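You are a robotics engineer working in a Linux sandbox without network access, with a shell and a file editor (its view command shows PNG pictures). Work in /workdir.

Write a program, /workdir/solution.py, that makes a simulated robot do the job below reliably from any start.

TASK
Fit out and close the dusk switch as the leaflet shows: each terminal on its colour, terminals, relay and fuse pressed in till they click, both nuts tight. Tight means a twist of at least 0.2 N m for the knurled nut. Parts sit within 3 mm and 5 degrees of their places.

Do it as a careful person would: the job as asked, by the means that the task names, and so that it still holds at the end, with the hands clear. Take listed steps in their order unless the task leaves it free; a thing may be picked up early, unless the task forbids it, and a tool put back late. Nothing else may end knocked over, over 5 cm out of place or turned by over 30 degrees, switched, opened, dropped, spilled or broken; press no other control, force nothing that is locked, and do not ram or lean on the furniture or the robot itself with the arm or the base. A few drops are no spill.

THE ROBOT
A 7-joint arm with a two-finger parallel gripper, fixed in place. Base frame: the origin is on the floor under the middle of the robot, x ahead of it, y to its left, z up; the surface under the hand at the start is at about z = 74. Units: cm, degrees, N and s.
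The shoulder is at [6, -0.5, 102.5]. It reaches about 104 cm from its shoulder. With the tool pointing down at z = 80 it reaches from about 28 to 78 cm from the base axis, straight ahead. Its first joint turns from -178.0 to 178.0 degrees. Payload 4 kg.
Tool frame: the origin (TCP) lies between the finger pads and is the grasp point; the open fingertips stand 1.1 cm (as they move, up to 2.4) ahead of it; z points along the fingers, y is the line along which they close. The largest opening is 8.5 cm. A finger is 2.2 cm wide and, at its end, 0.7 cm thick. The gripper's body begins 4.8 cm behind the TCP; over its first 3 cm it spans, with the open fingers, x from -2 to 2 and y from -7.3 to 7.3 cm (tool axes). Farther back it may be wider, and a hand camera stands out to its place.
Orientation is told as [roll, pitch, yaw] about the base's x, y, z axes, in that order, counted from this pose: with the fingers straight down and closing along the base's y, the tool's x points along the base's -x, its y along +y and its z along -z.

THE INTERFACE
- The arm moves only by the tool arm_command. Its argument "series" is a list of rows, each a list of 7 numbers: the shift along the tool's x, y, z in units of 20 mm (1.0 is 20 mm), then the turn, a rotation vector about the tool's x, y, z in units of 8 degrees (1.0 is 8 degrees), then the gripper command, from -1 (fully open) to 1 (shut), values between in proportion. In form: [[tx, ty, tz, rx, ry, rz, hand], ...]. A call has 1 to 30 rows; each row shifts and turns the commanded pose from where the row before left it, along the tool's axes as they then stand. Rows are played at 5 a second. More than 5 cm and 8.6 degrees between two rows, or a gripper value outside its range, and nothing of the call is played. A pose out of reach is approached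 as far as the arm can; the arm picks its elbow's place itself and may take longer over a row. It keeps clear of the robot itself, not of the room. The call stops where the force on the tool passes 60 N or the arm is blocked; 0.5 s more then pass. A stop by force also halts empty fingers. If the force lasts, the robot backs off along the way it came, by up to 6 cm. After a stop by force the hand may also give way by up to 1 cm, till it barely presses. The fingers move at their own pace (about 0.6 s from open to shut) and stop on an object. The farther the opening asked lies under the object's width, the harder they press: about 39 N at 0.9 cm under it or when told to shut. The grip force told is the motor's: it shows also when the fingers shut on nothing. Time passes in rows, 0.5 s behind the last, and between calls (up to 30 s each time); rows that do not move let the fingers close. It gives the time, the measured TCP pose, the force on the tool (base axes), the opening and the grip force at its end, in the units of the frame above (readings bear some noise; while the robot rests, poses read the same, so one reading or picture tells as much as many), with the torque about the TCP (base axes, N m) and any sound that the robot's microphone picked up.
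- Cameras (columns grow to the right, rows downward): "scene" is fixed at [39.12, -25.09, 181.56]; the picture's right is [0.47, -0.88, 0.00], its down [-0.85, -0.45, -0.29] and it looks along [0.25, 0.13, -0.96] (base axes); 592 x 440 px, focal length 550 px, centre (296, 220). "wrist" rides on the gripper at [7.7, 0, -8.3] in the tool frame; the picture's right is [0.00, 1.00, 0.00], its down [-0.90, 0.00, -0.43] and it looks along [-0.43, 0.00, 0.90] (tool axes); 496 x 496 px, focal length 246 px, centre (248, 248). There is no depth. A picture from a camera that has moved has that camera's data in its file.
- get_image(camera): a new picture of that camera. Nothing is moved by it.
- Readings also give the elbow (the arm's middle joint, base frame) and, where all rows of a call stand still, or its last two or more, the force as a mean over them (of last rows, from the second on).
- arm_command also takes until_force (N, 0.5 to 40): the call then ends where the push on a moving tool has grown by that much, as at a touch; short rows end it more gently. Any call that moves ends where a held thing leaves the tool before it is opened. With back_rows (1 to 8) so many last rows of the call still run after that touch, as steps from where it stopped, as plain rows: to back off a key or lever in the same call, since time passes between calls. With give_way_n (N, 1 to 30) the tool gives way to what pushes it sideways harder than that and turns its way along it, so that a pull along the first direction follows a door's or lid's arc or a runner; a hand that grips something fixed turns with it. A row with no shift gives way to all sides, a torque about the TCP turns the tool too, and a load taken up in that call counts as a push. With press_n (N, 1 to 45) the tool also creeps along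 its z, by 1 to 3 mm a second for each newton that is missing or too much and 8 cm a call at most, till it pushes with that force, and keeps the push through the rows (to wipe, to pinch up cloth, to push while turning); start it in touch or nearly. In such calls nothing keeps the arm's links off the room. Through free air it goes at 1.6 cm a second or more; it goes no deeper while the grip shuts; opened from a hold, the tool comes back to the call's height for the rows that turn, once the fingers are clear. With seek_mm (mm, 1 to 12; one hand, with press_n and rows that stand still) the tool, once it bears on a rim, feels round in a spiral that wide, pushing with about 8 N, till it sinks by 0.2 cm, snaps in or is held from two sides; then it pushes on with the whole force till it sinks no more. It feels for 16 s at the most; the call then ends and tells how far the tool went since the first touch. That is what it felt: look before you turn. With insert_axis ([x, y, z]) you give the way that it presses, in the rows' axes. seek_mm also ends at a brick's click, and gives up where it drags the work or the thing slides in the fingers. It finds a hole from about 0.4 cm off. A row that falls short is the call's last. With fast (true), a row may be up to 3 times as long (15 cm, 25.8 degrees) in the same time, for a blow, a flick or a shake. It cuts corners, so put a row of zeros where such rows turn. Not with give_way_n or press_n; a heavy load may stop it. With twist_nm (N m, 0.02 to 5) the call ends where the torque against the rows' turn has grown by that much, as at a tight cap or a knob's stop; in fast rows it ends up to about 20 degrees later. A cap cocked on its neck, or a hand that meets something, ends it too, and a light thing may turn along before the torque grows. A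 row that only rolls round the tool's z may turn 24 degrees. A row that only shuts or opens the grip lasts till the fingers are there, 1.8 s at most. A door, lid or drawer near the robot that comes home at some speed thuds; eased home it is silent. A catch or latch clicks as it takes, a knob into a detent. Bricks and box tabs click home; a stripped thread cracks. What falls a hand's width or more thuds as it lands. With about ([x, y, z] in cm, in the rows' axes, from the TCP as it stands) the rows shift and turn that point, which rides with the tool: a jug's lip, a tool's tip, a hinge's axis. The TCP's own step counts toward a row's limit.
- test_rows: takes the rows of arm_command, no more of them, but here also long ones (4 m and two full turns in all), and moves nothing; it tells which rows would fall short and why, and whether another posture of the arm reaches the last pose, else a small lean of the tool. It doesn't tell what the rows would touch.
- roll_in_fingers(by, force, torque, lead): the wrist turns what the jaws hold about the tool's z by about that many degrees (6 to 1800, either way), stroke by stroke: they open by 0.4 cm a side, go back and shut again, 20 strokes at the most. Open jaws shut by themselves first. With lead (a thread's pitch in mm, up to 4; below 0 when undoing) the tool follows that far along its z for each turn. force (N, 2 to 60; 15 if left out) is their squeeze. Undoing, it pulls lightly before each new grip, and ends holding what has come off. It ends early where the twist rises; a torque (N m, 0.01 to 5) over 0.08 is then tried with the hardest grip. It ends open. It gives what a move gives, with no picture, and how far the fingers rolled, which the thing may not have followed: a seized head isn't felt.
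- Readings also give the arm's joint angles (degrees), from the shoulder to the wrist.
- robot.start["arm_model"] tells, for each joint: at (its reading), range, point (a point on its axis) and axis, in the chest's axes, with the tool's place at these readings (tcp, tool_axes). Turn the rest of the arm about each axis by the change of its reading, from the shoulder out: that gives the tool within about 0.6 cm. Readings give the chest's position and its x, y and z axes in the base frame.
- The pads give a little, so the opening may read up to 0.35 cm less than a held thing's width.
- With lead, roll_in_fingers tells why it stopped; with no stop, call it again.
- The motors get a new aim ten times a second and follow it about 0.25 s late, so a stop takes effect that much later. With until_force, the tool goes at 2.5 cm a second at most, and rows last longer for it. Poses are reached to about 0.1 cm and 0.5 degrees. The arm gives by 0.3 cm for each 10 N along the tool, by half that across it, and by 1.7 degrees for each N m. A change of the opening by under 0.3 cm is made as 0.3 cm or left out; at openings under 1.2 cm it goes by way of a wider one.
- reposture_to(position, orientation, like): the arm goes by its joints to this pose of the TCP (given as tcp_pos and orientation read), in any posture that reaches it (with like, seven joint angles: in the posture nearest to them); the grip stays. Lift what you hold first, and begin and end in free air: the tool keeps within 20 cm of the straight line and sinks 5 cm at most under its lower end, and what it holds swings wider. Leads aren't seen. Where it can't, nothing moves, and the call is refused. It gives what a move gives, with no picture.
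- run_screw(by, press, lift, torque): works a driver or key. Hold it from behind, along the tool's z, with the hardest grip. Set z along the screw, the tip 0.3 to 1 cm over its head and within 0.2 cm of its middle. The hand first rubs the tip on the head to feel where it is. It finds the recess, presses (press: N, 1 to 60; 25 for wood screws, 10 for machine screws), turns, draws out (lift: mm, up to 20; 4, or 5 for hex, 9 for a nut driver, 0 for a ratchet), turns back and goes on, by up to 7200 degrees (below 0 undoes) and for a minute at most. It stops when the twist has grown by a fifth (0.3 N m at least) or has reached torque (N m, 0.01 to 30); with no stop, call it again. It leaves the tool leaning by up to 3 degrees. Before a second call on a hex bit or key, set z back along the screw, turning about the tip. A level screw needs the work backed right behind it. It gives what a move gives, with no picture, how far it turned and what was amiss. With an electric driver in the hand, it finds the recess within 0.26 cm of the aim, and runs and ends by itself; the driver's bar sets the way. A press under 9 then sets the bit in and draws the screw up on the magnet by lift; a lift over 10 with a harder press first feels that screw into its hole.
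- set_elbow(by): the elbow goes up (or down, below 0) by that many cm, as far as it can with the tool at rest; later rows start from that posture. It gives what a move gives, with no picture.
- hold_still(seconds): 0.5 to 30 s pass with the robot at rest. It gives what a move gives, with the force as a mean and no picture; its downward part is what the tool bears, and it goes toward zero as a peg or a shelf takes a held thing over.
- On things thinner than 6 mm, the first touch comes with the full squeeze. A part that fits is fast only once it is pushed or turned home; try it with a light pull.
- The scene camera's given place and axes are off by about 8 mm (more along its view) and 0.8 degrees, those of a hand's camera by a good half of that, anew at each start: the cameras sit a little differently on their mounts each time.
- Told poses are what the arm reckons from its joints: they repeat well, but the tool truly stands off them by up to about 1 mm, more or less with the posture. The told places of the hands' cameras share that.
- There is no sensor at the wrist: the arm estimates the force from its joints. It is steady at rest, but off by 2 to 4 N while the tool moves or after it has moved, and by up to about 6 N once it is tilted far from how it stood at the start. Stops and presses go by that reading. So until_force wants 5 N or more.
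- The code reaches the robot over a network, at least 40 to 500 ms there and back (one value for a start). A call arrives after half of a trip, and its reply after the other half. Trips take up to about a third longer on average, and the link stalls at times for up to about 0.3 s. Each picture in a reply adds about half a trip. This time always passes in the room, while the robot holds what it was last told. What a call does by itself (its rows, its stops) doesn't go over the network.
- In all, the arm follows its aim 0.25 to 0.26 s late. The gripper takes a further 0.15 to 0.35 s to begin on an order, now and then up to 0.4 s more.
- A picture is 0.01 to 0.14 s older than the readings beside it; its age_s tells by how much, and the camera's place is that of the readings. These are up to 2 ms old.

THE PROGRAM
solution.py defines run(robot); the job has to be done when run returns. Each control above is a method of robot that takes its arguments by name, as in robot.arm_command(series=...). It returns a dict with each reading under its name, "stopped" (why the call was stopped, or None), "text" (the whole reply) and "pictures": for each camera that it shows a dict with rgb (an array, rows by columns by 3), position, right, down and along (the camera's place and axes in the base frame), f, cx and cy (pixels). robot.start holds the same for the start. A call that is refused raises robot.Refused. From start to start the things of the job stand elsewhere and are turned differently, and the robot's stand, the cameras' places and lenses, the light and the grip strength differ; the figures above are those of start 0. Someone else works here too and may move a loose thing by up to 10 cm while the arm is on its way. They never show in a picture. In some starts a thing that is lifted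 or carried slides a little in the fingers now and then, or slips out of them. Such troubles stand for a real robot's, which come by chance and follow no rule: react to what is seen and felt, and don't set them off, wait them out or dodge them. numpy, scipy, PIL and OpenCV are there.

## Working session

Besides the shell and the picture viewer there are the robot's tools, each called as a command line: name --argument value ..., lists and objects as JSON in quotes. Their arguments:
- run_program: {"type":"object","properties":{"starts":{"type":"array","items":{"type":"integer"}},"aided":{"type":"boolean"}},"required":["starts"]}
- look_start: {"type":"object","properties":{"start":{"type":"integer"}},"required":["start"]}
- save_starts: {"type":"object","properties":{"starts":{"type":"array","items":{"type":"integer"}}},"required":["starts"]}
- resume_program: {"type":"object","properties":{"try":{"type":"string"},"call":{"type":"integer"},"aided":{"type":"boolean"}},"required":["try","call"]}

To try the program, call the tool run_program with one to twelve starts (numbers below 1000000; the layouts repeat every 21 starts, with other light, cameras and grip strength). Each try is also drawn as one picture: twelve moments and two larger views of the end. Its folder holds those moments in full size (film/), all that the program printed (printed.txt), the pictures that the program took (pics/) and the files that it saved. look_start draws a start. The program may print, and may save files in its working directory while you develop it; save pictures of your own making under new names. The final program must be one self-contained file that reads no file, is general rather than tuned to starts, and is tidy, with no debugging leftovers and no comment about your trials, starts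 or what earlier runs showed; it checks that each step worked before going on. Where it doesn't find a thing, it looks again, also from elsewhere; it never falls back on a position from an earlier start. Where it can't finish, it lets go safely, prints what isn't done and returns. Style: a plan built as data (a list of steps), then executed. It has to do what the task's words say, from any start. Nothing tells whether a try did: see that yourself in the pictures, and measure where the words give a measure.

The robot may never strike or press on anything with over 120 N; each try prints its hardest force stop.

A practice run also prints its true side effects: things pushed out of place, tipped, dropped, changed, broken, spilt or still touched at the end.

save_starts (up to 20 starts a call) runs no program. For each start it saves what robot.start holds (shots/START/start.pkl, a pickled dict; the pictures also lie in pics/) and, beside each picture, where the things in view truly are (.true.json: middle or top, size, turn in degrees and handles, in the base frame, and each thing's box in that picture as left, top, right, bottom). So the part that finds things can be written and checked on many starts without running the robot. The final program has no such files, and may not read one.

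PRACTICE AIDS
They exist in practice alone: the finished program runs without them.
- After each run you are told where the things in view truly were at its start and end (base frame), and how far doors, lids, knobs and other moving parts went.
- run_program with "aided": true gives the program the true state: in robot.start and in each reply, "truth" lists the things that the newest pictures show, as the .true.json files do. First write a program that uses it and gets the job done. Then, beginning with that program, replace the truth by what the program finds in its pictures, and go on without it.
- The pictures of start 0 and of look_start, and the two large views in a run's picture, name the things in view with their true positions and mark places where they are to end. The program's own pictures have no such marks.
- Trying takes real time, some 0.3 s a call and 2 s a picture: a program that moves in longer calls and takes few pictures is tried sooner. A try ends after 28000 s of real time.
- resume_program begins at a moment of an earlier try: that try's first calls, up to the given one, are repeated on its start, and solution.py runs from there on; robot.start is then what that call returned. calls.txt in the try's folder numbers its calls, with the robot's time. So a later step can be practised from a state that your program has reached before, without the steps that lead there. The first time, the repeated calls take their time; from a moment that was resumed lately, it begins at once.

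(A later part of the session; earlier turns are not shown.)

```bash
cd /workdir; cat src/e_find.py src/f_scout.py
```

```text
# ----------------------------------------------------------------------------- finding things in pictures
GRID = 0.4
GRID_AXES = np.arange(24, 104, GRID), np.arange(-90, 56, GRID)
GRID_POINTS = np.stack(np.meshgrid(*GRID_AXES, [0.0], indexing='ij'), -1)[:, :, 0]
FACES = (np.eye(4), turn(X, 90), turn(Y, 90))
CUBE_TURNS = [pose(R) for R in Rotation.create_group('O').as_matrix()]
COLLAR_HEIGHT = 3.6
RANDOM = np.random.default_rng(0)

# The searches for a part's pose: whether it lies level, whether edges count, and the merits that end the searching.
SEARCHES = ((True, False, 0.25, 1.05), (False, False, 0.25, 0.95), (True, False, 0.25, 0.95), (False, False, 0.5, 0.88),
            *[(False, True, 0.55, 0.85)] * 3)


def top_view(views, colour, height, blockers=()):
    """A map of one colour on a level plane, as the mean over the pictures; NaN where none shows the place."""
    points = GRID_POINTS + height * Z
    total, count = np.zeros((2, *points.shape[:2]))
    for view in views:
        pixels = view.pixels(points)
        steep = view.eye[2] - height > 0.5 * np.linalg.norm(points - view.eye, axis=2)
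        seen = view.shows(pixels) & steep
        for thing in blockers:
            seen &= sample(shadow(view, thing.shape.corners, thing.pose), pixels, cv2.INTER_NEAREST) == 0
        total += sample(view.tint(colour), pixels) * seen
        count += seen
    return np.where(count > 0, total / np.maximum(count, 1), np.nan)


def shadow(view, corners, T):
    """The mask of a convex thing in a picture."""
    mask = np.zeros_like(view.free)
    points = apply(T, corners)
    points = points[apply(inv(view.pose), points)[:, 2] > 1]
    if len(points):
        cv2.fillConvexPoly(mask, cv2.convexHull(np.round(8 * view.pixels(points)).astype(np.int32)), 1, shift=3)
    return mask


def peaks(field, apart, least):
    """Grid indices of the highest local maxima of a map."""
    found = np.argwhere((field == ndimage.maximum_filter(field, int(2 * apart / GRID) | 1)) & (field > least))
    kept = []
    for index in sorted(map(tuple, found), key=lambda index: -field[index]):
        if all(np.hypot(*np.subtract(index, other)) * GRID > apart for other in kept):
            kept.append(index)
    return kept


def find_rectangles(field, size, count=3):
    """Places and yaws at which a rectangle of that size stands out most from a map."""
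    field = np.nan_to_num(field, nan=-0.3).astype(np.float32)
    reach = int((np.hypot(*size) / 2 + 2.5) / GRID)
    u, v = np.mgrid[-reach:reach + 1, -reach:reach + 1] * GRID
    yaws, scores = np.arange(0, 180, 4), []
    for c, s in zip(np.cos(np.radians(yaws)), np.sin(np.radians(yaws))):
        outside = np.maximum(np.abs(c * u + s * v) - size[0] / 2, np.abs(c * v - s * u) - size[1] / 2)
        inner, ring = outside < 0, (outside > 0) & (outside < 2)
        kernel = (inner / inner.sum() - ring / ring.sum()).astype(np.float32)
        scores.append(cv2.filter2D(field, -1, kernel, borderType=cv2.BORDER_REPLICATE))
    best, which = np.max(scores, axis=0), np.argmax(scores, axis=0)
    return [(*GRID_POINTS[index][:2], yaws[which[index]]) for index in peaks(best, 3, 0.5)[:count]]


def best_fit(shape, guesses, views, freedom=FLAT, blockers=()):
    """The best borne out of the poses fitted from several guesses, and its support."""
    fits = [fit_edges(shape, T, views, freedom, (9, 7, 5, 4, 3, 2, 2, 1.5), blockers) for T in guesses]
    return max(((edge_support(shape, T, views, blockers), T) for T in fits), key=itemgetter(0), default=(0, None))


def shifted_guesses(shape, T, view):
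    """The shifts of a large thing, by a few cm, at which its edges run best along those of a picture."""
    points, tangents = shape.seen_from(apply(inv(T), view.eye))
    points, ahead = apply(T, points[::2]), apply(T, (points + 0.1 * tangents)[::2])
    angles = 2 * np.arctan2(*(view.pixels(ahead) - view.pixels(points)).T[::-1])
    steps = np.arange(-4.4, 4.5, 0.2)
    shifts = np.array(list(itertools.product(steps, steps, range(-2, 3))))
    grain, wanted = cv2.GaussianBlur(view.grain, (0, 0), 2), np.c_[np.cos(angles), np.sin(angles)]
    scores = [np.tensordot(sample(grain, view.pixels(points + some[:, None])), wanted)
              for some in np.split(shifts, len(steps))]
    return [shift(shifts[k]) @ T for k in np.argsort(-np.concatenate(scores))[:6]]


def fit_from_all_sides(shape, guesses, views, blockers, calibrate):
    """The pose of a large thing on the table near one of some guesses, fitted to each picture and then to all of them.

    With calibrate, the differences between the pictures' own fits give the camera's seat.
    """
    fits = max(([best_fit(shape, shifted_guesses(shape, guess, view), [view], (3, 3, 1, 0.02, 0.02, 0.5), blockers)
                 for view in views] for guess in guesses), key=lambda fits: sum(support for support, _ in fits))
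    best = max(fits, key=itemgetter(0))[1]
    x, y = best[:2, 3]
    if calibrate:
        rows = np.concatenate([np.c_[X, Y, -view.pose[:3, :3]] for view in views])
        x, y, *offset = np.linalg.lstsq(rows, np.ravel([T[:3, 3] - TABLE * Z for _, T in fits]), rcond=None)[0]
        views[0].camera.seat = views[0].camera.seat @ shift(offset)
    return fit_edges(shape, flat_pose(x, y, TABLE, heading(best[:3, 0])), views, (3, 3, 0.05, 0, 0, 0.5),
                     (6, 4, 3, 2, 2, 1.5), blockers, calibrate=calibrate)


def find_leaflet(views):
    """How well the leaflet is borne out and its pose, by its pale sheet, which faces the robot and leans back."""
    across, up = (g.ravel() for g in np.meshgrid(np.linspace(-23.5, 23.5, 29), np.linspace(-3.6, 21, 12)))
    inside = (np.abs(across) < 21) & (up > 0)
    weights = np.where(inside, 1 / inside.sum(), -1 / (~inside).sum())
    places = np.array(list(itertools.product(np.arange(60, 102, 1.5), np.arange(-60, 30, 1.5), [TABLE + 0.1])))
    guesses = []
    for yaw in range(-110, -69, 5):
        stance = turn(Z, yaw) @ turn(X, -30)
        spots = places[:, None] + apply(stance, np.outer(across, X) + np.outer(up, Z))
        scores = sum(sample(view.tint('pale'), view.pixels(spots)) @ weights for view in views) / len(views)
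        guesses.append((scores.max(), shift(places[scores.argmax()]) @ stance))
    return best_fit(LEAFLET, [T for _, T in sorted(guesses, key=itemgetter(0))[-3:]], views, (3, 3, 1, 0.03, 0.03, 0.5))


def find_blobs(views, colour, world, levels, blockers):
    """Spots at some levels over the table where a small thing of that colour may lie, the likeliest first."""
    heights, fields = TABLE + np.array(levels), []
    for height in heights:
        seen = top_view(views, colour, height, blockers)
        here = ndimage.gaussian_filter(np.nan_to_num(seen, nan=-1), 0.45 / GRID)
        around = ndimage.gaussian_filter(np.nan_to_num(seen, nan=0), 3 / GRID)
        fields.append((here - 2 * np.maximum(around + 0.6, 0)) - 9 * ~world.at_work(GRID_POINTS))
    return [GRID_POINTS[index] + heights[np.argmax(fields, axis=0)[index]] * Z
            for index in peaks(np.max(fields, axis=0), 1.6, -0.7)]


def coverage(kind, rotations, places, views, colour):
    """For many poses: the body's area in the pictures that has the colour, less the area that hasn't."""
    points, normals = kind.skin
    points = np.einsum('nij,mj->nmi', rotations, points) + places[:, None]
    total = 0
    for view in views:
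        facing = np.maximum(unit(view.eye - places[0]) @ rotations @ normals.T, 0)
        total = total + (sample(view.tint(colour), view.pixels(points)) * facing).sum(1)
    return total / len(views)


def alignment(kind, rotations, places, views, blur):
    """For many poses: how well the body's edges in sight run along edges of the blurred pictures."""
    ends = outline(kind.body)
    local = np.concatenate([ends[:, 0] + k * (ends[:, 1] - ends[:, 0]) for k in (0.2, 0.5, 0.8)])
    faces = np.sign(local) * (np.abs(local) > kind.body[3:6] - 0.001)
    points, ahead = (np.einsum('nij,mj->nmi', rotations, p) + places[:, None]
                     for p in (local, np.tile(ends[:, 1], (3, 1))))
    total = 0
    for view in views:
        seen = ((unit(view.eye - places[0]) @ rotations)[:, None] * faces > 0).any(2)
        pixels = view.pixels(points)
        angles = 2 * np.arctan2(*(view.pixels(ahead) - pixels).T[::-1]).T
        grain = sample(cv2.GaussianBlur(view.grain, (0, 0), blur), pixels)
        total = total + (seen * (grain[..., 0] * np.cos(angles) + grain[..., 1] * np.sin(angles))).mean(1)
    return total / len(views)


def evolve(rotations, places, merits, spreads, give):
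    """The best of many poses after rounds in which the better ones are kept and varied by less and less."""
    count = len(places) // 25
    for spread in spreads:
        best = np.argsort(-merits(rotations, places, spread))[:count]
        parents = np.r_[best, RANDOM.choice(best, 9 * count)]
        noise = RANDOM.normal(size=(len(parents), 6)) * spread * give * (np.arange(len(parents)) >= count)[:, None]
        rotations = Rotation.from_rotvec(noise[:, 3:]).as_matrix() @ rotations[parents]
        places = places[parents] + noise[:, :3]
    return pose(rotations[0], places[0])


def rough_pose(kind, spot, views, colour, face, leaning, by_edges):
    """A random search for the pose, on a face or leaning, in which the body covers most of its colour.

    With by_edges the search is wider and also goes by the body's edges, for places where the colour is unclear.
    """
    def merits(rotations, places, spread):
        edges = 30 * alignment(kind, rotations, places, views, 1.2 + 9 * spread) if by_edges else 0
        return coverage(kind, rotations, places, views, colour) + edges

    count = 1500 if by_edges else 600
    rotations = Rotation.from_rotvec(RANDOM.normal(size=(count, 3)) * (0.4, 0.4, 0) * leaning).as_matrix()
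    rotations = rotations @ spin(Z, RANDOM.uniform(0, 2 * np.pi, count)) @ face[:3, :3]
    places = spot + RANDOM.normal(size=(count, 3)) * (0.4, 0.4, 0.6) * (1.5 if by_edges else 1)
    return evolve(rotations, places, merits, (0.3, 0.22, 0.16, 0.11, 0.08, 0), (1, 1, 1, leaning, leaning, 1))


def rough_lid(collar, views):
    """A random search for the way the lid leans, with its collar near a spot."""
    def merits(rotations, collars, spread):
        return alignment(LID_KIND, rotations, collars - COLLAR_HEIGHT * rotations[:, :, 2], views, 1.2 + 18 * spread)

    rotations = Rotation.from_rotvec(RANDOM.normal(size=(3000, 3)) * (0.6, 0.6, 0)).as_matrix()
    rotations = rotations @ spin(Z, RANDOM.uniform(0, np.pi, 3000))
    collars = collar + RANDOM.normal(size=(3000, 3)) * (0.4, 0.4, 0.8)
    best = evolve(rotations, collars, merits, (0.2, 0.14, 0.1, 0.07, 0.05, 0), (3, 3, 3, 1, 1, 1))
    return best @ shift(-COLLAR_HEIGHT * Z)


def fit_lid(collars, views):
    """How well the lid is borne out and its pose, with its collar at one of some spots; it may lie askew."""
    freedom, collar = (2, 2, 2, 0.3, 0.3, 0.5), shift(COLLAR_HEIGHT * Z)
    guesses = [flat_pose(x, y, TABLE + height, yaw) for x, y, _ in collars
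               for height in (1.5, 4.7) for yaw in range(0, 180, 20)]
    best = best_fit(LID, guesses + [rough_lid(spot, views) for spot in collars], views, freedom)
    for _ in range(60):
        if 0 < best[0] < 0.6:
            guess = nudge(best[1] @ collar, RANDOM.normal(size=6) * (0.5, 0.5, 1, 0.2, 0.2, 0.3)) @ inv(collar)
            best = max(best, best_fit(LID, [guess], views, freedom), key=itemgetter(0))
    return best


def colour_support(kind, T, views, colour):
    """How well the body's outline parts the colour from its surroundings (-1 to 1)."""
    corners, scores = outline(kind.body)[:, 0], []
    for view in views:
        inside = shadow(view, corners, T) & view.free
        ring = shadow(view, corners * (1 + 0.4 / kind.body[3:6]), T) & view.free & ~inside
        if inside.sum() > 20 and ring.sum() > 20:
            scores.append((view.tint(colour)[inside > 0].mean() - view.tint(colour)[ring > 0].mean()) / 2)
    return np.mean(scores) if scores else -1


def areas_in_sight(kind, T, views, blockers):
    """For each picture and each point of the body's skin, how much area is to be seen there."""
    points, normals = apply(T, kind.skin[0]), kind.skin[1] @ T[:3, :3].T
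    return np.array([np.maximum(normals @ unit(view.eye - T[:3, 3]), 0) * in_sight(view, points, blockers)
                     for view in views])


def skin_support(kind, T, views, colour, blockers):
    """How much of the colour the pictures show on that part of the body which nothing hides (-1 to 1)."""
    tints = [sample(view.tint(colour), view.pixels(apply(T, kind.skin[0]))[None])[0] for view in views]
    areas = areas_in_sight(kind, T, views, blockers)
    return np.vdot(tints, areas) / max(areas.sum(), 1)


def arrow_contrast(T, views):
    """How clearly the pictures that show a relay's top show the pale arrow where it should be (about 1 if they do)."""
    def redness(view, points):
        return np.log(sample(view.rgb, view.pixels(points)[None])[0, :, 0] + 10).mean()

    arrow = apply(T, [(x, y, RELAY.high[2]) for x, y in ((0, 0.2), (0, 0.4), (0, 0.6), (-0.25, 0.2), (0.25, 0.2))])
    beside = apply(T, [(x, 0.62, RELAY.high[2]) for x in (-0.75, -0.6, -0.45, 0.45, 0.6, 0.75)])
    contrasts = [redness(view, arrow) - redness(view, beside)
                 for view in views if T[:3, 2] @ unit(view.eye - T[:3, 3]) > 0.55]
    return np.mean(contrasts) if contrasts else 0


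def ways_round(kind, T):
    """T and the other poses, each once, in which the part's body is turned by right angles from it."""
    poses = [T]
    for cube in CUBE_TURNS:
        if not any(kind.same(T @ cube, other, 1, 20) for other in poses):
            poses.append(T @ cube)
    return poses


def laid_level(kind, T, world):
    """The pose nearest to T in which the part rests squarely on the table, a board or something in the case."""
    T = turn_onto(T, Z)
    if world.over_case(T[:3, 3]):
        return T
    return shift(0, 0, world.ground(T[:3, 3]) - apply(T, kind.shape.corners)[:, 2].min()) @ T


def refit(kind, colour, guess, views, world, ignore=(), freedom=FREE):
    """How well the pictures bear out a part near a guessed pose (about 1 when right), and its fitted pose."""
    blockers = [thing for thing in world.others(*ignore) if thing.name not in ('leaflet', 'closing board')
                and np.linalg.norm(thing.pose[:3, 3] - guess[:3, 3]) < thing.shape.radius + 10]
    T = fit_edges(kind.shape, guess, views, freedom, (5, 4, 3, 2, 1.5), blockers)
    covered = world.fitted if kind is LID_KIND else ()
    floating = abs(world.clearance(kind.shape, T, (*ignore, *covered)))
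    if world.over_case(T[:3, 3]):
        coloured = min(0.35, 0.25 + 0.5 * skin_support(kind, T, views, colour, blockers))
    else:
        coloured = 0.6 * colour_support(kind, T, views, colour)
    shown = (areas_in_sight(kind, T, views, blockers).sum(1) / (areas_in_sight(kind, T, views, ()).sum(1) + 0.1)).max()
< truncated lines 275-312 >
... ways_round(kind, rough)
        cover = coverage(kind, np.array(guesses)[:, :3, :3], np.array(guesses)[:, :3, 3], views, colour)
        for T in itertools.compress(guesses, cover >= cover.max() - 0.5 * abs(cover.max())):
            fit(T, level)
        for _ in range(8):
            merit, T = max(fits, key=itemgetter(0))
            if 0.45 < merit < 0.9:
                fit(nudge(T, RANDOM.normal(size=6) * (0.25, 0.25, 0.15, 0.1, 0.1, 0.2)), level)
        merit, T = max(fits, key=itemgetter(0))
        if not hopeless < merit < sure:
            break
    lead = merit - max([m for m, other in fits if not kind.same(T, other, 1, 30)], default=0)
    return *prefer_level(kind, colour, (merit, T), views, world, ignore), lead
# ----------------------------------------------------------------------------- looking around
LEVEL_ROLLS = (-20, 0, 20, 160, 180, 200)
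CLOSE_SIDES = ((180, 30), (65, 30), (295, 30), (0, 30), (125, 45), (235, 45), (180, 5))
CASE_SIDES = ((180, 30, 300), (90, 22, 40), (0, 10, 130), (270, 22, 220))
BOARDS = {'electrics board': ELECTRICS_BOARD, 'closing board': CLOSING_BOARD}


class Scout:
    """Finds the things of the job with the hand camera and keeps the world up to date."""

    def __init__(self, arm):
        self.arm, self.world = arm, arm.world
        self.bays = {}
        self.record = None

    def pictures(self, *looks):
        views = [view for view in (self.arm.look(*look) for look in looks) if view]
        if not views:
            raise Trouble('the arm has no free way to a view')
        return views

    def assembly(self):
        """The shape of the case with what has been fitted to it."""
        shapes = [(CASE, np.zeros(3)),
                  *((PARTS[name].kind.shape, seat[:3, 3]) for name, seat in self.world.fitted.items())]
        return Shape(np.concatenate([shape.solids + np.r_[place, 0, 0, 0, 0] for shape, place in shapes]),
                     [shape.edges + place for shape, place in shapes], spacing=CASE.spacing)

    def track(self, name, views):
        """Whether the pictures show a large thing about where it was; a small shift is followed."""
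        thing = self.world.things.get(name)
        if not thing:
            return False
        support, T = best_fit(thing.shape, [thing.pose], views, blockers=self.world.others(name))
        if support < 0.4 or np.greater(gap(T, thing.pose), (1, 4)).any():
            return False
        if np.greater(gap(T, thing.pose), (0.2, 1)).any():
            self.world.move(name, T)
        return True

    def follow_case(self, views):
        """Measures the case in pictures from close by, and searches for it anew if they don't bear it out."""
        shape, loose = self.assembly(), self.world.loose()
        T = fit_edges(shape, self.world.things['case'].pose, views, LEVEL, (6, 4, 3, 2, 1.5), loose)
        if edge_support(shape, T, views, loose) > 0.48:
            self.world.move('case', T)
        else:
            self.find_case()

    def find_case(self):
        """Finds the leaflet and the case from afar, then measures the case from close by."""
        for y in (-12, 10, -34):
            views = self.pictures(((66, y, TABLE), 180, 28, 46, LEVEL_ROLLS),
                                  ((78, y, TABLE), 180, 42, 46, LEVEL_ROLLS))
            if not self.bays:
                self.arm.camera.balance(views[:1], GRID_POINTS[20:130:3, ::3].reshape(-1, 3) + TABLE * Z)
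            support, T = find_leaflet(views)
            if support > 0.4:
                self.world.put('leaflet', LEAFLET, T)
            pale = top_view(views[:1], 'pale', TABLE + 1.5, self.world.others('case', *PARTS, *BOARDS))
            guesses = [flat_pose(x, y, TABLE, yaw + quarter) for x, y, yaw in find_rectangles(pale, (17, 13.6))
                       for quarter in (0, 90, 180, 270)]
            support, T = best_fit(self.assembly(), guesses, views[:1], blockers=self.world.loose())
            if support > 0.35 and self.measure_case(T):
                return
        raise Trouble("the case wasn't found")

    def view_case(self):
        """Pictures of the case from four sides."""
        middle = self.world.things['case'].pose[:3, 3] + 2 * Z
        return self.pictures(*((middle, bearing, slant, 22, (roll - 20, roll, roll + 20))
                               for bearing, slant, roll in CASE_SIDES))

    def record_case(self, views=None):
        """Keeps pictures of the case as it is now, to tell later what has fallen into it."""
        self.record = Thing('case', CASE, self.world.things['case'].pose, views or self.view_case())

    def measure_case(self, T):
        """Fits the case and the camera's seat to pictures from four sides, and reads the bays' colours."""
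        earlier = dict(self.world.things), self.world.middle, self.arm.camera.seat
        guesses = [T @ half for half in HALF_TURNS]
        if self.bays:
            guesses = [min(guesses, key=lambda guess: gap(guess, self.world.things['case'].pose)[1])]
        self.world.put('case', CASE, guesses[0])
        self.world.middle = T[:3, 3]
        views, shape, loose = self.view_case(), self.assembly(), self.world.loose()
        T = fit_from_all_sides(shape, guesses, views, loose, calibrate=not self.bays)
        if len(views) < 3 or min(edge_support(shape, T, [view], loose) for view in views) < 0.42:
            self.world.things, self.world.middle, self.arm.camera.seat = earlier
            return False
        self.world.move('case', T)
        if not self.bays:
            self.record_case(views)
            bare_table = T[:3, 3] + np.array(list(itertools.product((-16, -14, -12, 12, 14, 16), range(-7, 8), [0])))
            self.arm.camera.balance(views, bare_table, self.world.others())
            self.bays = max((dict(zip(order, BAYS_X)) for order in itertools.permutations(('yellow', 'black', 'red'))),
                            key=lambda bays: sum(self.mark_support(colour, x, views) for colour, x in bays.items()))
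        return True

    def mark_support(self, colour, x, views):
        """How much of a colour the floor shows on both sides of a bay."""
        case = self.world.things['case']
        points = apply(case.pose, [(x + dx, y, FLOOR + 0.05) for dx in (-0.3, 0, 0.3) for y in (-2.5, -2.2, 2.2, 2.5)])
        return sum(sample(view.tint(colour), view.pixels(points)[None])[0] @ in_sight(view, points, [case])
                   for view in views)

    def lid_sightings(self, views):
        """Fits of the lid: lying flat, by its pale top; then anyhow, by its dark collar, also on the case."""
        pale = top_view(views, 'pale', TABLE + 3.4, self.world.others(*PARTS, *BOARDS))
        for x, y, yaw in find_rectangles(pale, (14, 9)):
            yield best_fit(LID, [flat_pose(x, y, TABLE + z, yaw) for z in (0, BOARD_TOP)], views,
                           (3, 3, 0.5, 0.02, 0.02, 0.5))
        yield fit_lid(find_blobs(views, 'black', self.world, range(2, 9), ())[:8], views)
        views = self.pictures(*((self.world.middle + 4 * Z, bearing, slant, 30) for bearing, slant, _ in CASE_SIDES))
        collars = find_blobs(views, 'black', self.world, range(4, 11), ())
        yield fit_lid([spot for spot in collars if np.linalg.norm(spot - self.world.middle) < 17][:8], views)

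    def find_lid(self, views):
        self.world.things.pop('lid', None)
        for support, T in self.lid_sightings(views):
            if support > 0.45 and self.world.at_work(T[:3, 3]) and abs(self.world.clearance(LID, T, BOARDS)) < 2.5:
                self.world.put('lid', LID, T)
                if self.inspect(PARTS['lid']):
                    return True
        return False

    def find_boards(self, views):
        seen = top_view(views, 'board', TABLE + BOARD_TOP, self.world.others(*PARTS, *BOARDS))
        places = find_rectangles(seen, (22, 28), 4)
        for name in BOARDS:
            if not self.track(name, views):
                self.world.things.pop(name, None)
        for name, shape in BOARDS.items():
            if name not in self.world.things:
                taken = [self.world.things[other].pose[:2, 3] for other in BOARDS if other in self.world.things]
                guesses = [flat_pose(x, y, TABLE, yaw + half) for x, y, yaw in places for half in (0, 180)
                           if all(np.linalg.norm(other - (x, y)) > 20 for other in taken)]
                support, T = best_fit(shape, guesses, views, blockers=self.world.others())
                if support > 0.45:
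                    self.world.put(name, shape, T)

    def close_ups(self, spot, distance=17):
        """Pictures of a spot from one side after another."""
        for bearing, slant in CLOSE_SIDES:
            view = self.arm.look(spot, heading(spot) + bearing, slant, distance)
            if view and in_sight(view, spot[None] + 1.2 * unit(view.eye - spot), self.world.others(*PARTS))[0]:
                yield view

    def inspect(self, part):
        """Whether a part is still there; if it lies in the case, both are measured in the same pictures."""
        self.measure(part)
        thing = self.world.things.get(part.name)
        if thing and self.world.over_case(apply(thing.pose, part.kind.body[:3])):
            self.follow_case(thing.views)
        return bool(thing)

    def measure(self, part):
        """Measures a part anew from close by; it is struck from the world if it isn't near its last place."""
        guess, kind, views = self.world.things[part.name].pose, part.kind, []
        middle = apply(guess, kind.body[:3])
        for view in self.close_ups(middle, 14 + 2 * kind.body[3:6].max()):
            views.append(view)
            if len(views) >= 2:
                found = refit(kind, part.colour, guess, views, self.world, [part.name])
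                merit, T = prefer_level(kind, part.colour, found, views, self.world, [part.name])
                enough = 0.72 if kind is LID_KIND or self.world.over_case(middle) else 0.85
                if merit > enough and kind.same(T, guess, 1, 15):
                    if kind is not LID_KIND:
                        T = best_way_round(kind, part.colour, T, views, self.world, [part.name])
                    self.world.put(part.name, kind.shape, T, views)
                    return
            if len(views) >= 3:
                break
        del self.world.things[part.name]
        if kind is not LID_KIND:
            self.identify(part.colour, middle, views)

    def identify(self, colour, spot, views=()):
        """Looks which missing part of that colour lies at a spot, and puts it into the world."""
        wanted = {part.kind: part for part in reversed(self.world.missing()) if part.colour == colour}
        views, more = list(views), self.close_ups(spot)
        merit = 0
        while view := next(more, None):
            views.append(view)
            if len(views) >= 3:
                (merit, T, lead), kind = max(((locate(kind, colour, spot, views, self.world), kind) for kind in wanted),
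                                             key=lambda found: found[0][0])
                if merit < 0.6 or (merit > 0.85 and lead > 0.06) or len(views) >= 6:
                    break
        if merit >= 0.78 and all(np.linalg.norm(thing.pose[:3, 3] - T[:3, 3]) >= 1 for thing in self.world.others()):
            self.world.put(wanted[kind].name, kind.shape, T, views)

    def seems_gone(self, part, views):
        """Whether the pictures that show a small part's place show nothing of its colour there."""
        points = apply(self.world.things[part.name].pose, part.kind.skin[0] * 0.7)
        shown = [sample(view.tint(part.colour), view.pixels(points)[None]).mean() for view in views
                 if in_sight(view, points[::20], self.world.others(part.name)).all()]
        return bool(shown) and max(shown) < -0.4

    def search_rounds(self):
        """Looks at the table: on both sides of the case first, then at its front, from other sides and farther off."""
        centre = self.world.things['case'].pose[:3, 3]
        front = np.r_[40, centre[1:]]
        yield [(centre + y * Y + 2 * X, bearing, 14, 36, rolls) for y in (25, -25)
               for bearing, rolls in ((200, (80, 90, 100)), (160, (260, 270, 280)))]
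        yield [(centre + 25 * Y, 130, 25, 30), *((front + y * Y, 0, 10, 30) for y in (28, 0, -28)),
               (centre - 25 * Y, 230, 25, 30)]
        yield [(centre + (x, y, 0), 180 + 2 * y, 20, 30) for x in (-18, 12) for y in (40, 14, -14, -40)]

    def clues(self, views, levels, blockers):
        """Colours of missing parts with spots where they show, for as long as such parts are missing."""
        for colour in dict.fromkeys(part.colour for part in self.world.missing() if part.name != 'lid'):
            for spot in find_blobs(views, colour, self.world, levels, blockers)[:6]:
                if (any(part.colour == colour for part in self.world.missing())
                        and all(np.linalg.norm(thing.pose[:3, 3] - spot) > 1.6 for thing in self.world.loose())):
                    yield colour, spot

    def search_case(self):
        """Looks for missing parts in and on the case, by what has changed there since its last pictures."""
        case, views = self.world.things['case'], []
        now = case.pose if np.greater(gap(case.pose, self.record.pose), (0.4, 2)).any() else self.record.pose
        for earlier in self.record.views:
            with contextlib.suppress(NoWay):
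                self.arm.travel(now @ inv(self.record.pose) @ earlier.tool)
                views.append(self.arm.picture())
                views[-1].discount(earlier, self.record.pose, now)
        levels = (0.8, 1.6, 7.4) if 'lid' in self.world.fitted else np.arange(0.8, 5.7, 0.8)
        for colour, spot in self.clues(views, levels, ()):
            if np.linalg.norm(spot - case.pose[:3, 3]) < 14:
                self.identify(colour, spot, views)

    def survey(self):
        """Makes sure that the world knows where everything is; the hand stays high till the lid is found."""
        if not self.bays:
            self.find_case()
        for looks in self.search_rounds():
            views = self.pictures(*looks)
            if not ('lid' in self.world.fitted or self.track('lid', views) or self.find_lid(views)):
                continue
            self.follow_case(self.view_case())
            self.find_boards(views)
            for thing in self.world.loose():
                if thing.name != 'lid' and self.seems_gone(PARTS[thing.name], views):
                    self.inspect(PARTS[thing.name])
            tall = [thing for thing in self.world.others() if thing.name in ('case', 'lid', 'leaflet')]
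            for colour, spot in self.clues(views, (0.9, 1.7, 2.5), tall):
                self.identify(colour, spot)
            if self.world.missing():
                self.search_case()
            if not self.world.missing() and BOARDS.keys() <= self.world.things.keys():
                return
```

```bash
cd /workdir; sed -n 260,324p src/e_find.py; cat src/b_zkinds.py
```

```text
    return shift(0, 0, world.ground(T[:3, 3]) - apply(T, kind.shape.corners)[:, 2].min()) @ T


def refit(kind, colour, guess, views, world, ignore=(), freedom=FREE):
    """How well the pictures bear out a part near a guessed pose (about 1 when right), and its fitted pose."""
    blockers = [thing for thing in world.others(*ignore) if thing.name not in ('leaflet', 'closing board')
                and np.linalg.norm(thing.pose[:3, 3] - guess[:3, 3]) < thing.shape.radius + 10]
    T = fit_edges(kind.shape, guess, views, freedom, (5, 4, 3, 2, 1.5), blockers)
    covered = world.fitted if kind is LID_KIND else ()
    floating = abs(world.clearance(kind.shape, T, (*ignore, *covered)))
    if world.over_case(T[:3, 3]):
        coloured = min(0.35, 0.25 + 0.5 * skin_support(kind, T, views, colour, blockers))
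    else:
        coloured = 0.6 * colour_support(kind, T, views, colour)
    shown = (areas_in_sight(kind, T, views, blockers).sum(1) / (areas_in_sight(kind, T, views, ()).sum(1) + 0.1)).max()
    doubt = 0.3 * np.clip(floating - 0.2, 0, 1) + max(0.5 - shown, 0)
    return 0.8 * edge_support(kind.shape, T, views, blockers) + coloured - doubt, T


def prefer_level(kind, colour, found, views, world, ignore=()):
    """A found merit and pose, or those of the level pose next to it if the pictures bear that out as well."""
    merit, T = found
    if gap(T, turn_onto(T, Z))[1] < 30:
        level = max((refit(kind, colour, guess, views, world, ignore, LEVEL) for guess in
                     (turn_onto(T, Z), laid_level(kind, T, world))), key=itemgetter(0))
        if level[0] > merit - 0.04:
            return level
    return found


def best_way_round(kind, colour, T, views, world, ignore=()):
    """T, unless the pictures clearly speak for the part lying another way round."""
    given, *others = (refit(kind, colour, guess, views, world, ignore) for guess in ways_round(kind, T))
    other = max(others, key=itemgetter(0))
    if other[0] > given[0] + 0.06:
        T = prefer_level(kind, colour, other, views, world, ignore)[1]
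    if kind is RELAY_KIND and arrow_contrast(T @ turn(Z, 180), views) > arrow_contrast(T, views) + 0.4:
        T = T @ turn(Z, 180)
    return T


def locate(kind, colour, spot, views, world, ignore=()):
    """Like refit for a part in any pose near a spot; also tells the lead over the best other way round."""
    fits = []

    def fit(guess, level):
        fits.append(refit(kind, colour, laid_level(kind, guess, world) if level else guess, views, world, ignore))
        return fits[-1]

    for level, by_edges, hopeless, sure in SEARCHES:
        _, rough = max((fit(rough_pose(kind, spot, views, colour, face, not level, by_edges), level) for face in FACES),
                       key=itemgetter(0))
        guesses = ways_round(kind, rough)
        cover = coverage(kind, np.array(guesses)[:, :3, :3], np.array(guesses)[:, :3, 3], views, colour)
        for T in itertools.compress(guesses, cover >= cover.max() - 0.5 * abs(cover.max())):
            fit(T, level)
        for _ in range(8):
            merit, T = max(fits, key=itemgetter(0))
            if 0.45 < merit < 0.9:
                fit(nudge(T, RANDOM.normal(size=6) * (0.25, 0.25, 0.15, 0.1, 0.1, 0.2)), level)
        merit, T = max(fits, key=itemgetter(0))
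        if not hopeless < merit < sure:
            break
    lead = merit - max([m for m, other in fits if not kind.same(T, other, 1, 30)], default=0)
    return *prefer_level(kind, colour, (merit, T), views, world, ignore), lead
# ----------------------------------------------------------------------------- the loose parts and how to hold them
@dataclass
class Grasps:
    """Ways to hold a part: tool poses in its frame, the widths held, and how firm each hold is (0 to 1)."""
    tools: np.ndarray
    widths: np.ndarray
    firmness: np.ndarray


@dataclass(eq=False)
class Kind:
    """A sort of loose part. Its z points up when it is fitted.

    body is its main solid, twins are the turns that leave it the same, and handles are pairs of opposite faces,
    each as a frame whose y is the line to close along and the half sizes of the block between them. sides are the
    axes that can point up as it is laid on the table, and entry is how deep it goes into its seat.
    """
    shape: Shape
    body: np.ndarray
    twins: list
    handles: list
    sides: list
    entry: float

    def skin(self):
        """Points spread evenly over the body, and their normals scaled by the area each stands for."""
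        corners = outline(self.body)[:, 0]
        hull = ConvexHull(corners)
        triangles = corners[hull.simplices]
        areas = np.linalg.norm(np.cross(triangles[:, 1] - triangles[:, 0], triangles[:, 2] - triangles[:, 0]), axis=1)
        count, rng = 260, np.random.default_rng(0)
        which = np.searchsorted(np.cumsum(areas), (np.arange(count) + 0.5) / count * areas.sum())
        points = np.einsum('nk,nkj->nj', rng.dirichlet(np.ones(3), count), triangles[which])
        return points, hull.equations[which, :3] * hull.area / count

    def same(self, A, B, distance, angle):
        """Whether two poses of the part differ by less than so much, its symmetries allowed for."""
        if len(self.twins) > 2:
            return gap(A, B)[0] < distance and lean(inv(A) @ B) < angle
        return any(np.less(gap(A @ twin, B), (distance, angle)).all() for twin in self.twins)

    def grasps(self):
        found = []
        for frame, half in self.handles:
            narrow = bool(half[0] < 0.2)
            face = np.array(list(itertools.product(np.linspace(-0.9, 0.9, 10), [0], np.linspace(-0.9, 0.9, 10)))) * half
            full = min(1, 2.2 * 1.9 / (4 * half[0] * half[2]))
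            for flip, angle in itertools.product((0, 180), range(0, 360, 15 if narrow else 5)):
                aim = turn(Z, flip) @ turn(Y, angle)
                across, _, along = (face @ aim[:3, :3]).T
                sides = (0, -0.3, 0.3, -0.6, 0.6) if not narrow else (0, -0.7, 0.7) if angle % 90 else (0,)
                depths = along.min() + np.r_[[0.5] * narrow, np.arange(0.6, 2.7, 0.15)]
                for side, depth in itertools.product(sides, depths):
                    covered = (np.abs(across - side) < 1.1) & (along < depth)
                    if covered.mean() > 0.25 * full and depth < along.max() + 0.4:
                        askew = np.linalg.norm(face[covered].mean(0))
                        found.append((frame @ aim @ shift(side, 0, depth - fingertip(2 * half[1])), 2 * half[1],
                                      min(1, covered.mean() / full) - 0.1 * askew - 0.1 * abs(side)))
        tools, widths, firmness = map(np.array, zip(*found))
        free = np.ones(len(tools), bool)
        for x, side in itertools.product((-1.1, 1.1), (-1, 1)):
            corner = np.c_[np.full(len(tools), x), side * (widths / 2 + 0.3), fingertip(widths), np.ones(len(tools))]
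            free &= self.shape.distance(np.einsum('nij,nj->ni', tools, corner)[:, :3]) > 0.15
        return Grasps(tools[free], widths[free], firmness[free])


def flat_handles(body, *axes):
    frames = {'x': turn(Z, 90), 'y': np.eye(4), 'z': turn(X, 90)}
    return [(frames[axis], np.abs(body[3:6] @ frames[axis][:3, :3])) for axis in axes]


def round_handles(solid):
    return [(shift(solid[:3]) @ turn(Z, angle), np.array([0.15, solid[3], solid[5]])) for angle in range(0, 180, 15)]


def block_kind(shape, body, twins, axes, sides, entry):
    return Kind(shape, body, twins, flat_handles(body, *axes), sides, entry)


HALF_TURNS = [np.eye(4), turn(Z, 180)]
TERMINAL_KIND = block_kind(TERMINAL, block(0, 0, 1.2, 2.6, -1.5, 1.5), HALF_TURNS, 'xyz', [X, -X, Y, -Y], 0.9)
RELAY_KIND = block_kind(RELAY, RELAY.solids[0], [np.eye(4)], 'xy', [X, -X, Y, -Y], 1.0)
FUSE_KIND = block_kind(FUSE, FUSE.solids[0], HALF_TURNS, 'xy', [Y, -Y], 1.02)
GROMMET_KIND = block_kind(GROMMET, block(0, 0, 1.3, 2.4, -0.98, 0.98), HALF_TURNS, 'xyz', [X, -X, Y, -Y], 2.03)
NUT_KIND = Kind(NUT, NUT.solids[0], [turn(Z, angle) for angle in range(0, 360, 15)], round_handles(NUT.solids[0]),
                [apply(turn(Z, angle) @ turn(Y, tilt), Z) for tilt in (55, 105) for angle in range(0, 360, 30)], 1.35)
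LID_KIND = Kind(LID, LID.solids[0], HALF_TURNS, round_handles(LID.solids[1]), [], 2.15)


@dataclass(eq=False)
class Part:
    name: str
    kind: Kind
    colour: str


PARTS = {part.name: part for part in [
    *(Part(f'{colour} terminal', TERMINAL_KIND, colour) for colour in ('yellow', 'black', 'red')),
    Part('relay', RELAY_KIND, 'blue'), Part('fuse', FUSE_KIND, 'green'), Part('lid', LID_KIND, 'pale'),
    *(Part(f'{which} grommet', GROMMET_KIND, 'black') for which in ('first', 'second')),
    *(Part(f'{which} nut', NUT_KIND, 'yellow') for which in ('first', 'second'))]}
```

```bash
cd /workdir; cat src/h_job.py src/i_run.py
```

```text
# ----------------------------------------------------------------------------- handling the parts
NEAR_REACHES, FAR_REACHES = (5, 4, 3, 2, 1.5), (12, 9, 7, 5, 4, 3, 2, 1.5)

# What may have become of a held part: the handicap of each guess, how far the part has slid down between the pads,
# its freedom in the tool's axes (or about the way down, if it has slid) and how far its edges are looked for.
HELD_FITS = ((0, 0, (0.08, 0.03, 0.02, 0.01, 0.04, 0.02), (2, 1.5, 1.5)),
             (0.09, 0.35, (0.015, 0.03, 0.15, 0.01, 0.03, 0.02), NEAR_REACHES),
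             (0.12, 0.7, (0.015, 0.03, 0.15, 0.01, 0.03, 0.02), NEAR_REACHES),
             (0.14, 0, (0.3, 0.03, 0.02, 0.01, 0.08, 0.02), NEAR_REACHES),
             (0.3, 0, (0.5, 0.03, 0.5, 0.01, 0.3, 0.02), FAR_REACHES))


class Hand:
    """Picks parts up, carries them under the camera's eye and puts them down."""

    def __init__(self, arm, planner):
        self.arm, self.world, self.planner = arm, arm.world, planner
        self.shoves = 0

    def grasp(self, part, move):
        """Takes the part by the planned grasp, after a last look from right over it."""
        arm, thing = self.arm, self.world.things[part.name]
        tool = thing.pose @ move.grasp
        self.planner.failed_grips.append(tool)
        arm.travel(shift(3 * Z) @ hover_over(tool), tool)
        arm.grip(move.opening)
        arm.settle(hover_over(tool), 0.2)
        view, others = arm.picture(), self.world.others(part.name)
        if (skin_support(part.kind, thing.pose, [view], part.colour, others) < -0.3
                and edge_support(thing.shape, thing.pose, [view], others) < 0.35):
            raise Trouble(f"the {part.name} isn't where it was")
        freedom = LEVEL if is_level(thing.pose) else FREE
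        thing.pose = fit_edges(part.kind.shape, thing.pose, [*thing.views[-3:], view], freedom, (2, 1.5), others)
        tool = thing.pose @ move.grasp
        if not arm.line(shift(0.4 * way_up(tool)) @ tool, until_force=14):
            raise Trouble(f'the hand met something on its way to the {part.name}')
        arm.settle(tool)
        arm.grip(self.narrowest(part, move.width - 1) if move.pinch else move.width - 1)
        del self.world.things[part.name]
        self.check_hold(part, move)
        held = inv(arm.tool) @ thing.pose
        if not move.pinch:
            held[1, 3] = inv(move.grasp)[1, 3]
        arm.load = Thing(part.name, part.kind.shape, held)

    def narrowest(self, part, opening):
        """How far below that opening the fingers can follow a part that gives way, without meeting anything else."""
        while opening > 0 and self.arm.clearance(self.arm.tool, max(opening - 0.2, 0), [part.name], 0.1) > -0.05:
            opening -= 0.2
        return opening

    def lift(self, part, move):
        arm, tool = self.arm, self.arm.tool
        if part.kind is FUSE_KIND and lean(tool @ arm.load.pose) < 60 and self.world.ground(tool[:3, 3]) > TABLE:
            self.work_loose(part, move, self.world.things['electrics board'], (12, -12, 12, -12, 0))
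        elif move.pinch and part.kind not in (LID_KIND, NUT_KIND) and self.world.over_case(tool[:3, 3]):
            self.work_loose(part, move, self.world.things['case'], ())
        arm.line(shift(6 * way_up(tool)) @ tool, 1.2)
        self.check_hold(part, move)
        self.planner.failed_grips.clear()
        if not move.pinch:
            self.sight(part, move)

    def work_loose(self, part, move, host, angles):
        """Lifts a part a little and rocks it for as long as its host, whose walls can pinch it, hangs on it."""
        arm = self.arm
        gripped, foot = arm.tool, arm.tool @ arm.load.pose @ shift(0, 0, part.kind.shape.low[2] + 0.5)
        lifted = shift(1.6 * way_up(gripped))
        arm.line(lifted @ gripped, 0.4)
        for _ in range(5 if angles else 1):
            support, T = best_fit(host.shape, [host.pose], [arm.picture()], blockers=self.world.others(host.name))
            if support > 0.45:
                self.world.move(host.name, T)
                return
            for angle in angles:
                arm.line(lifted @ foot @ turn(X, angle) @ inv(foot) @ gripped)
        arm.line(gripped, 0.4, until_force=8)
        self.let_go(part, move)
        raise Trouble(f'the {part.name} is stuck to the {host.name}')

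    def check_hold(self, part, move):
        least = self.arm.asked + 0.4 if move.pinch else move.width - 0.45
        if not least < self.arm.opening < move.width + 0.25:
            raise Trouble(f"the {part.name} isn't held as it should be")

    def check_room(self, part, move):
        """Makes sure that the part hasn't slid or turned in the fingers so far that they would strike at its goal."""
        tool = move.goal @ inv(self.arm.load.pose)
        if self.world.clearance(hand_shape(round(self.arm.opening, 1)), tool, [part.name]) < -0.25:
            raise Trouble(f'the {part.name} has shifted too far in the fingers')

    def sight(self, part, move, host=None):
        """Measures how the part sits in the hand and, in the same picture, where the host of its goal stands."""
        arm, shape = self.arm, part.kind.shape
        view, tool = arm.picture(), arm.tool
        up = way_up(tool)
        upright = np.c_[np.cross(tool[:3, 1], up), tool[:3, 1], up]
        fits = [fit_edges(shape, shift(-slide * up) @ tool @ arm.load.pose, [view], freedom, reaches,
                          axes=upright if slide else tool[:3, :3]) for _, slide, freedom, reaches in HELD_FITS]
        traced = np.array([edges_traced(shape, T, view) for T in fits])
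        climbs = np.array([max((T - tool @ arm.load.pose)[:3, 3] @ up - 0.3, 0) for T in fits])
        T = fits[np.argmax(traced / max(traced.max(), 1) - [guess[0] for guess in HELD_FITS] - 0.5 * climbs)]
        arm.load.pose = inv(tool) @ T
        if host:
            host = self.world.things[host]
            blockers = [Thing(part.name, shape, T), *self.world.others(host.name)]
            fits = [fit_edges(host.shape, host.pose, [view], (0.3, 0.3, 0.03, 0, 0, 0.02), reaches, blockers)
                    for reaches in (NEAR_REACHES, FAR_REACHES)]
            support, T = max(((edge_support(host.shape, T, [view], blockers), T) for T in fits), key=itemgetter(0))
            if support < 0.45:
                raise Trouble(f"the {host.name} isn't where it was")
            move.goal = T @ inv(host.pose) @ move.goal
            self.world.move(host.name, T)

    def carry(self, move, height):
        tool = move.goal @ inv(self.arm.load.pose)
        self.arm.travel(shift((height + 5.5) * Z) @ tool, tool)

    def align(self, part, move, host, height):
        """Brings the part to that height over its goal, which goes with its host; gives the tool's pose at the goal."""
        arm = self.arm
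        for rise in (1, 0, 0, 0):
            self.check_hold(part, move)
            self.check_room(part, move)
            arm.settle(shift((height + rise) * Z) @ move.goal @ inv(arm.load.pose), 0.1 if rise else 0.03, 1.2)
            self.sight(part, move, host)
            off = gap(arm.tool @ arm.load.pose, shift((height + rise) * Z) @ move.goal)
            if np.less(off, (0.06, 1) if host else (0.3, 3)).all() and not (rise and host):
                break
        self.check_room(part, move)
        tool = move.goal @ inv(arm.load.pose)
        arm.settle(shift(height * Z) @ tool, 0.03, 1.2)
        return tool

    def height_over(self, goal):
        """How far the held part is above its goal."""
        return (self.arm.tool @ self.arm.load.pose - goal)[2, 3]

    def insert(self, part, move, host):
        """Carries the part to its goal on the host and lets it enter there, feeling for the opening if need be."""
        arm, entry = self.arm, part.kind.entry

        def has_entered():
            return arm.clicked or self.height_over(move.goal) < entry - 0.35

        self.carry(move, entry + 0.4)
        self.sight(part, move, host)
        for _ in range(3):
            arm.heard = ''
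            arm.line(self.align(part, move, host, entry + 0.4), 0.15, until_force=8)
            if not has_entered():
                arm.rest(2, press_n=12, seek_mm=3, insert_axis=(-Z @ arm.tool[:3, :3]).tolist())
            if move.final and self.height_over(move.goal) < entry - 0.15:
                arm.push((14, 20), has_entered)
            self.check_hold(part, move)
            if has_entered():
                return
            arm.rise(1.5)
        raise Trouble(f"the {part.name} doesn't enter its place")

    def let_go(self, part, move):
        arm = self.arm
        self.world.put(part.name, part.kind.shape, arm.tool @ arm.load.pose)
        arm.grip(move.release)
        arm.load = None
        arm.line(hover_over(arm.tool), 1.0)

    def set_down(self, part, move):
        """Puts the part down on the table, or the fuse into the board's slot."""
        arm = self.arm
        self.planner.used_spots.append(move.goal[:3, 3])
        if move.pinch:
            self.carry(move, 0)
            tool = move.goal @ inv(arm.load.pose)
            arm.settle(shift(1.5 * Z) @ tool, 0.2)
            arm.line(shift(-0.1 * Z) @ tool, 0.15, until_force=7)
        elif part.kind is FUSE_KIND and lean(move.goal) < 1:
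            self.insert(part, move, 'electrics board')
        else:
            self.carry(move, 0.8)
            arm.line(shift(-0.1 * Z) @ self.align(part, move, None, 0.8), 0.15, until_force=7)
        self.let_go(part, move)

    def press(self, part, seat, forces, is_home):
        """Presses on the top of a part that stands in its seat, with the shut fingers."""
        arm = self.arm
        top = seat @ shift(0, 0, part.kind.shape.high[2])
        tools = [top @ turn(Z, yaw) @ DOWN @ shift(0, 0, -fingertip(0)) for yaw in range(0, 360, 90)]
        tool = min(tools, key=lambda T: arm.kinematics.effort(T) - 10 * arm.clearance(T, 0, [part.name], 0.6))
        arm.travel(shift(6 * Z) @ tool, tool)
        arm.grip(0)
        arm.settle(shift(1.4 * Z) @ tool)
        arm.line(shift(-0.4 * Z) @ tool, 0.2, until_force=8)
        arm.push(forces, is_home)
        arm.rise(6)
        arm.grip(4)

    def shove(self, part, opening, start, end):
        """Shifts a part with a fingertip, so that it comes to lie another way; tells about where."""
        arm = self.arm
        self.shoves += 1
        arm.travel(shift(3 * Z) @ hover_over(start), start)
        arm.grip(opening)
        arm.settle(hover_over(start))
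        arm.line(start, 0.25, until_force=9)
        arm.line(end @ inv(start) @ arm.tool, 0.2, until_force=8)
        arm.line(shift(3 * Z) @ hover_over(arm.tool), 1.0)
        arm.grip(4)
        return (self.world.things.pop(part.name).pose + (end - start) / 2)[:3, 3]

    def recover(self):
        """After a trouble: frees the hand, putting down what it still holds, and rises clear of everything."""
        arm = self.arm
        if arm.load and arm.opening < arm.asked + 0.4:
            arm.load = None
        if not arm.load and arm.clearance(arm.tool) < 0.5:
            arm.grip(max(arm.opening, arm.asked) + 0.6)
        arm.rise(max(0, TABLE + 14 - arm.tool[2, 3]))
        if arm.load:
            part = PARTS[arm.load.name]
            self.set_down(part, self.planner.aside(part, arm.tool @ arm.load.pose, inv(arm.load.pose), arm.opening))
        arm.grip(4)
        if arm.clearance(arm.tool) < 0.6:
            arm.rise(10)
            arm.go_home()
# ----------------------------------------------------------------------------- the plan and its execution
ATTEMPTS = 16
MOST_BUMPS = 3
MOST_SHOVES = 30
THREAD_PITCH = 1.0
TIGHT = 0.35


@dataclass
class Step:
    """Brings a part to its seat, a pose in the case's frame, and makes it fast there by a method of Job."""
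    part: Part
    seat: np.ndarray
    fasten: object


class Job:
    """Carries out the steps, each of which checks its own result."""

    def __init__(self, robot):
        self.world = World()
        self.arm = Arm(robot, self.world)
        self.scout = Scout(self.arm)
        self.planner = Planner(self.arm)
        self.hand = Hand(self.arm, self.planner)

    def place_of(self, step):
        return self.world.things['case'].pose @ step.seat

    def has_entered(self, step):
        """Whether the part, as last seen, sticks in its seat, be it only part of the way."""
        T = self.world.things[step.part.name].pose
        height = np.clip((T - self.place_of(step))[2, 3], 0, step.part.kind.entry - 0.2)
        return step.part.kind.same(T, shift(height * Z) @ self.place_of(step), 0.35, 14)

    def bring(self, step):
        """Regrasps the part till it can be brought to its seat, and lets it enter there; gives that last move."""
        part = step.part
        for _ in range(8):
            if part.name not in self.world.things or not self.scout.inspect(part):
                raise Trouble(f"the {part.name} isn't where it was")
            seats = [self.place_of(step) @ twin for twin in part.kind.twins]
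            if self.has_entered(step):
                move = self.planner.regrip(part, seats)
                self.hand.grasp(part, move)
                return move
            move = self.planner.next_move(part, seats)
            if not move:
                self.scout.identify(part.colour, self.hand.shove(part, *self.planner.stroke(part)))
                continue
            self.hand.grasp(part, move)
            self.hand.lift(part, move)
            if move.final:
                self.hand.insert(part, move, 'case')
                return move
            self.hand.set_down(part, move)
        raise Trouble(f"the {part.name} can't be turned upright")

    def click_in(self, step, move):
        arm = self.arm
        arm.push((14, 20, 25, 30), lambda: arm.clicked)
        self.hand.let_go(step.part, move)
        if not arm.clicked:
            self.hand.press(step.part, move.goal, (16, 26, 34, 40, 45, 45, 45), lambda: arm.clicked)
        if not arm.clicked:
            raise Trouble(f"the {step.part.name} didn't click")

    def slide_in(self, step, move):
        self.arm.push((10, 16, 24), lambda: self.hand.height_over(move.goal) < 0.12)
        self.hand.let_go(step.part, move)
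        self.check_seat(step)

    def screw_on(self, step, move):
        """Runs the nut down till the torque is reached twice in a row, or the nut has left the fingers."""
        arm, stops = self.arm, 0
        for _ in range(8):
            arm.call('roll_in_fingers', by=1800, force=15, torque=TIGHT, lead=THREAD_PITCH)
            stops = stops + 1 if 'rose to the torque' in str(arm.reading['stopped']) else 0
            if stops == 2 or arm.opening < move.width / 2:
                break
        self.hand.let_go(step.part, move)
        self.check_seat(step)
        if stops < 2:
            raise Trouble(f"the {step.part.name} didn't get tight")

    def check_seat(self, step):
        part = step.part
        seen = self.scout.inspect(part)
        if not (seen and part.kind.same(self.world.things[part.name].pose, self.place_of(step), 0.25, 8)):
            raise Trouble(f"the {part.name} isn't in its place")

    def do(self, step):
        step.fasten(self, step, self.bring(step))
        self.world.mark_fitted(step.part, step.seat)
        self.planner.used_spots.clear()
        self.arm.heard = ''

    def persist(self, action):
        """Tries an action till it works, with a new look round after each trouble; tells whether it worked."""
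        for attempt in range(ATTEMPTS):
            try:
                if attempt:
                    self.hand.recover()
                    self.scout.survey()
                action()
                return True
            except Trouble as trouble:
                print(f'Trouble: {trouble}')
                if self.arm.bumps > MOST_BUMPS or self.hand.shoves > MOST_SHOVES:
                    break
        return False

    def withdraw(self):
        for action in (self.hand.recover, self.arm.go_home):
            with contextlib.suppress(Trouble):
                action()


def make_plan(bays):
    """The leaflet's steps; the middle terminal goes first, as the fingers wouldn't fit between the other two."""
    terminals = sorted(bays.items(), key=lambda bay: abs(bay[1] - BAYS_X[1]))
    return [
        *(Step(PARTS[f'{colour} terminal'], shift(x, 0, 3.1), Job.click_in) for colour, x in terminals),
        Step(PARTS['relay'], shift(*RELAY_XY, 4.18), Job.click_in),
        Step(PARTS['fuse'], shift(*FUSE_XY, 3.88), Job.click_in),
        Step(PARTS['first grommet'], shift(NOTCH_X, 0, 2.98), Job.slide_in),
        Step(PARTS['second grommet'], shift(-NOTCH_X, 0, 2.98), Job.slide_in),
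        Step(PARTS['lid'], shift(0, 0, WALL_TOP), Job.slide_in),
        Step(PARTS['first nut'], shift(0, STUD_Y, 7.75), Job.screw_on),
        Step(PARTS['second nut'], shift(0, -STUD_Y, 7.75), Job.screw_on),
    ]


def run(robot):
    job = Job(robot)
    job.arm.go_home()
    if job.persist(job.scout.survey):
        for step in make_plan(job.scout.bays):
            if not (job.persist(functools.partial(job.do, step)) and job.persist(job.scout.record_case)):
                break
    job.withdraw()
    undone = [name for name in PARTS if name not in job.world.fitted]
    print('Not fitted: ' + ', '.join(undone) if undone else 'The dusk switch is fitted out and closed.')
```

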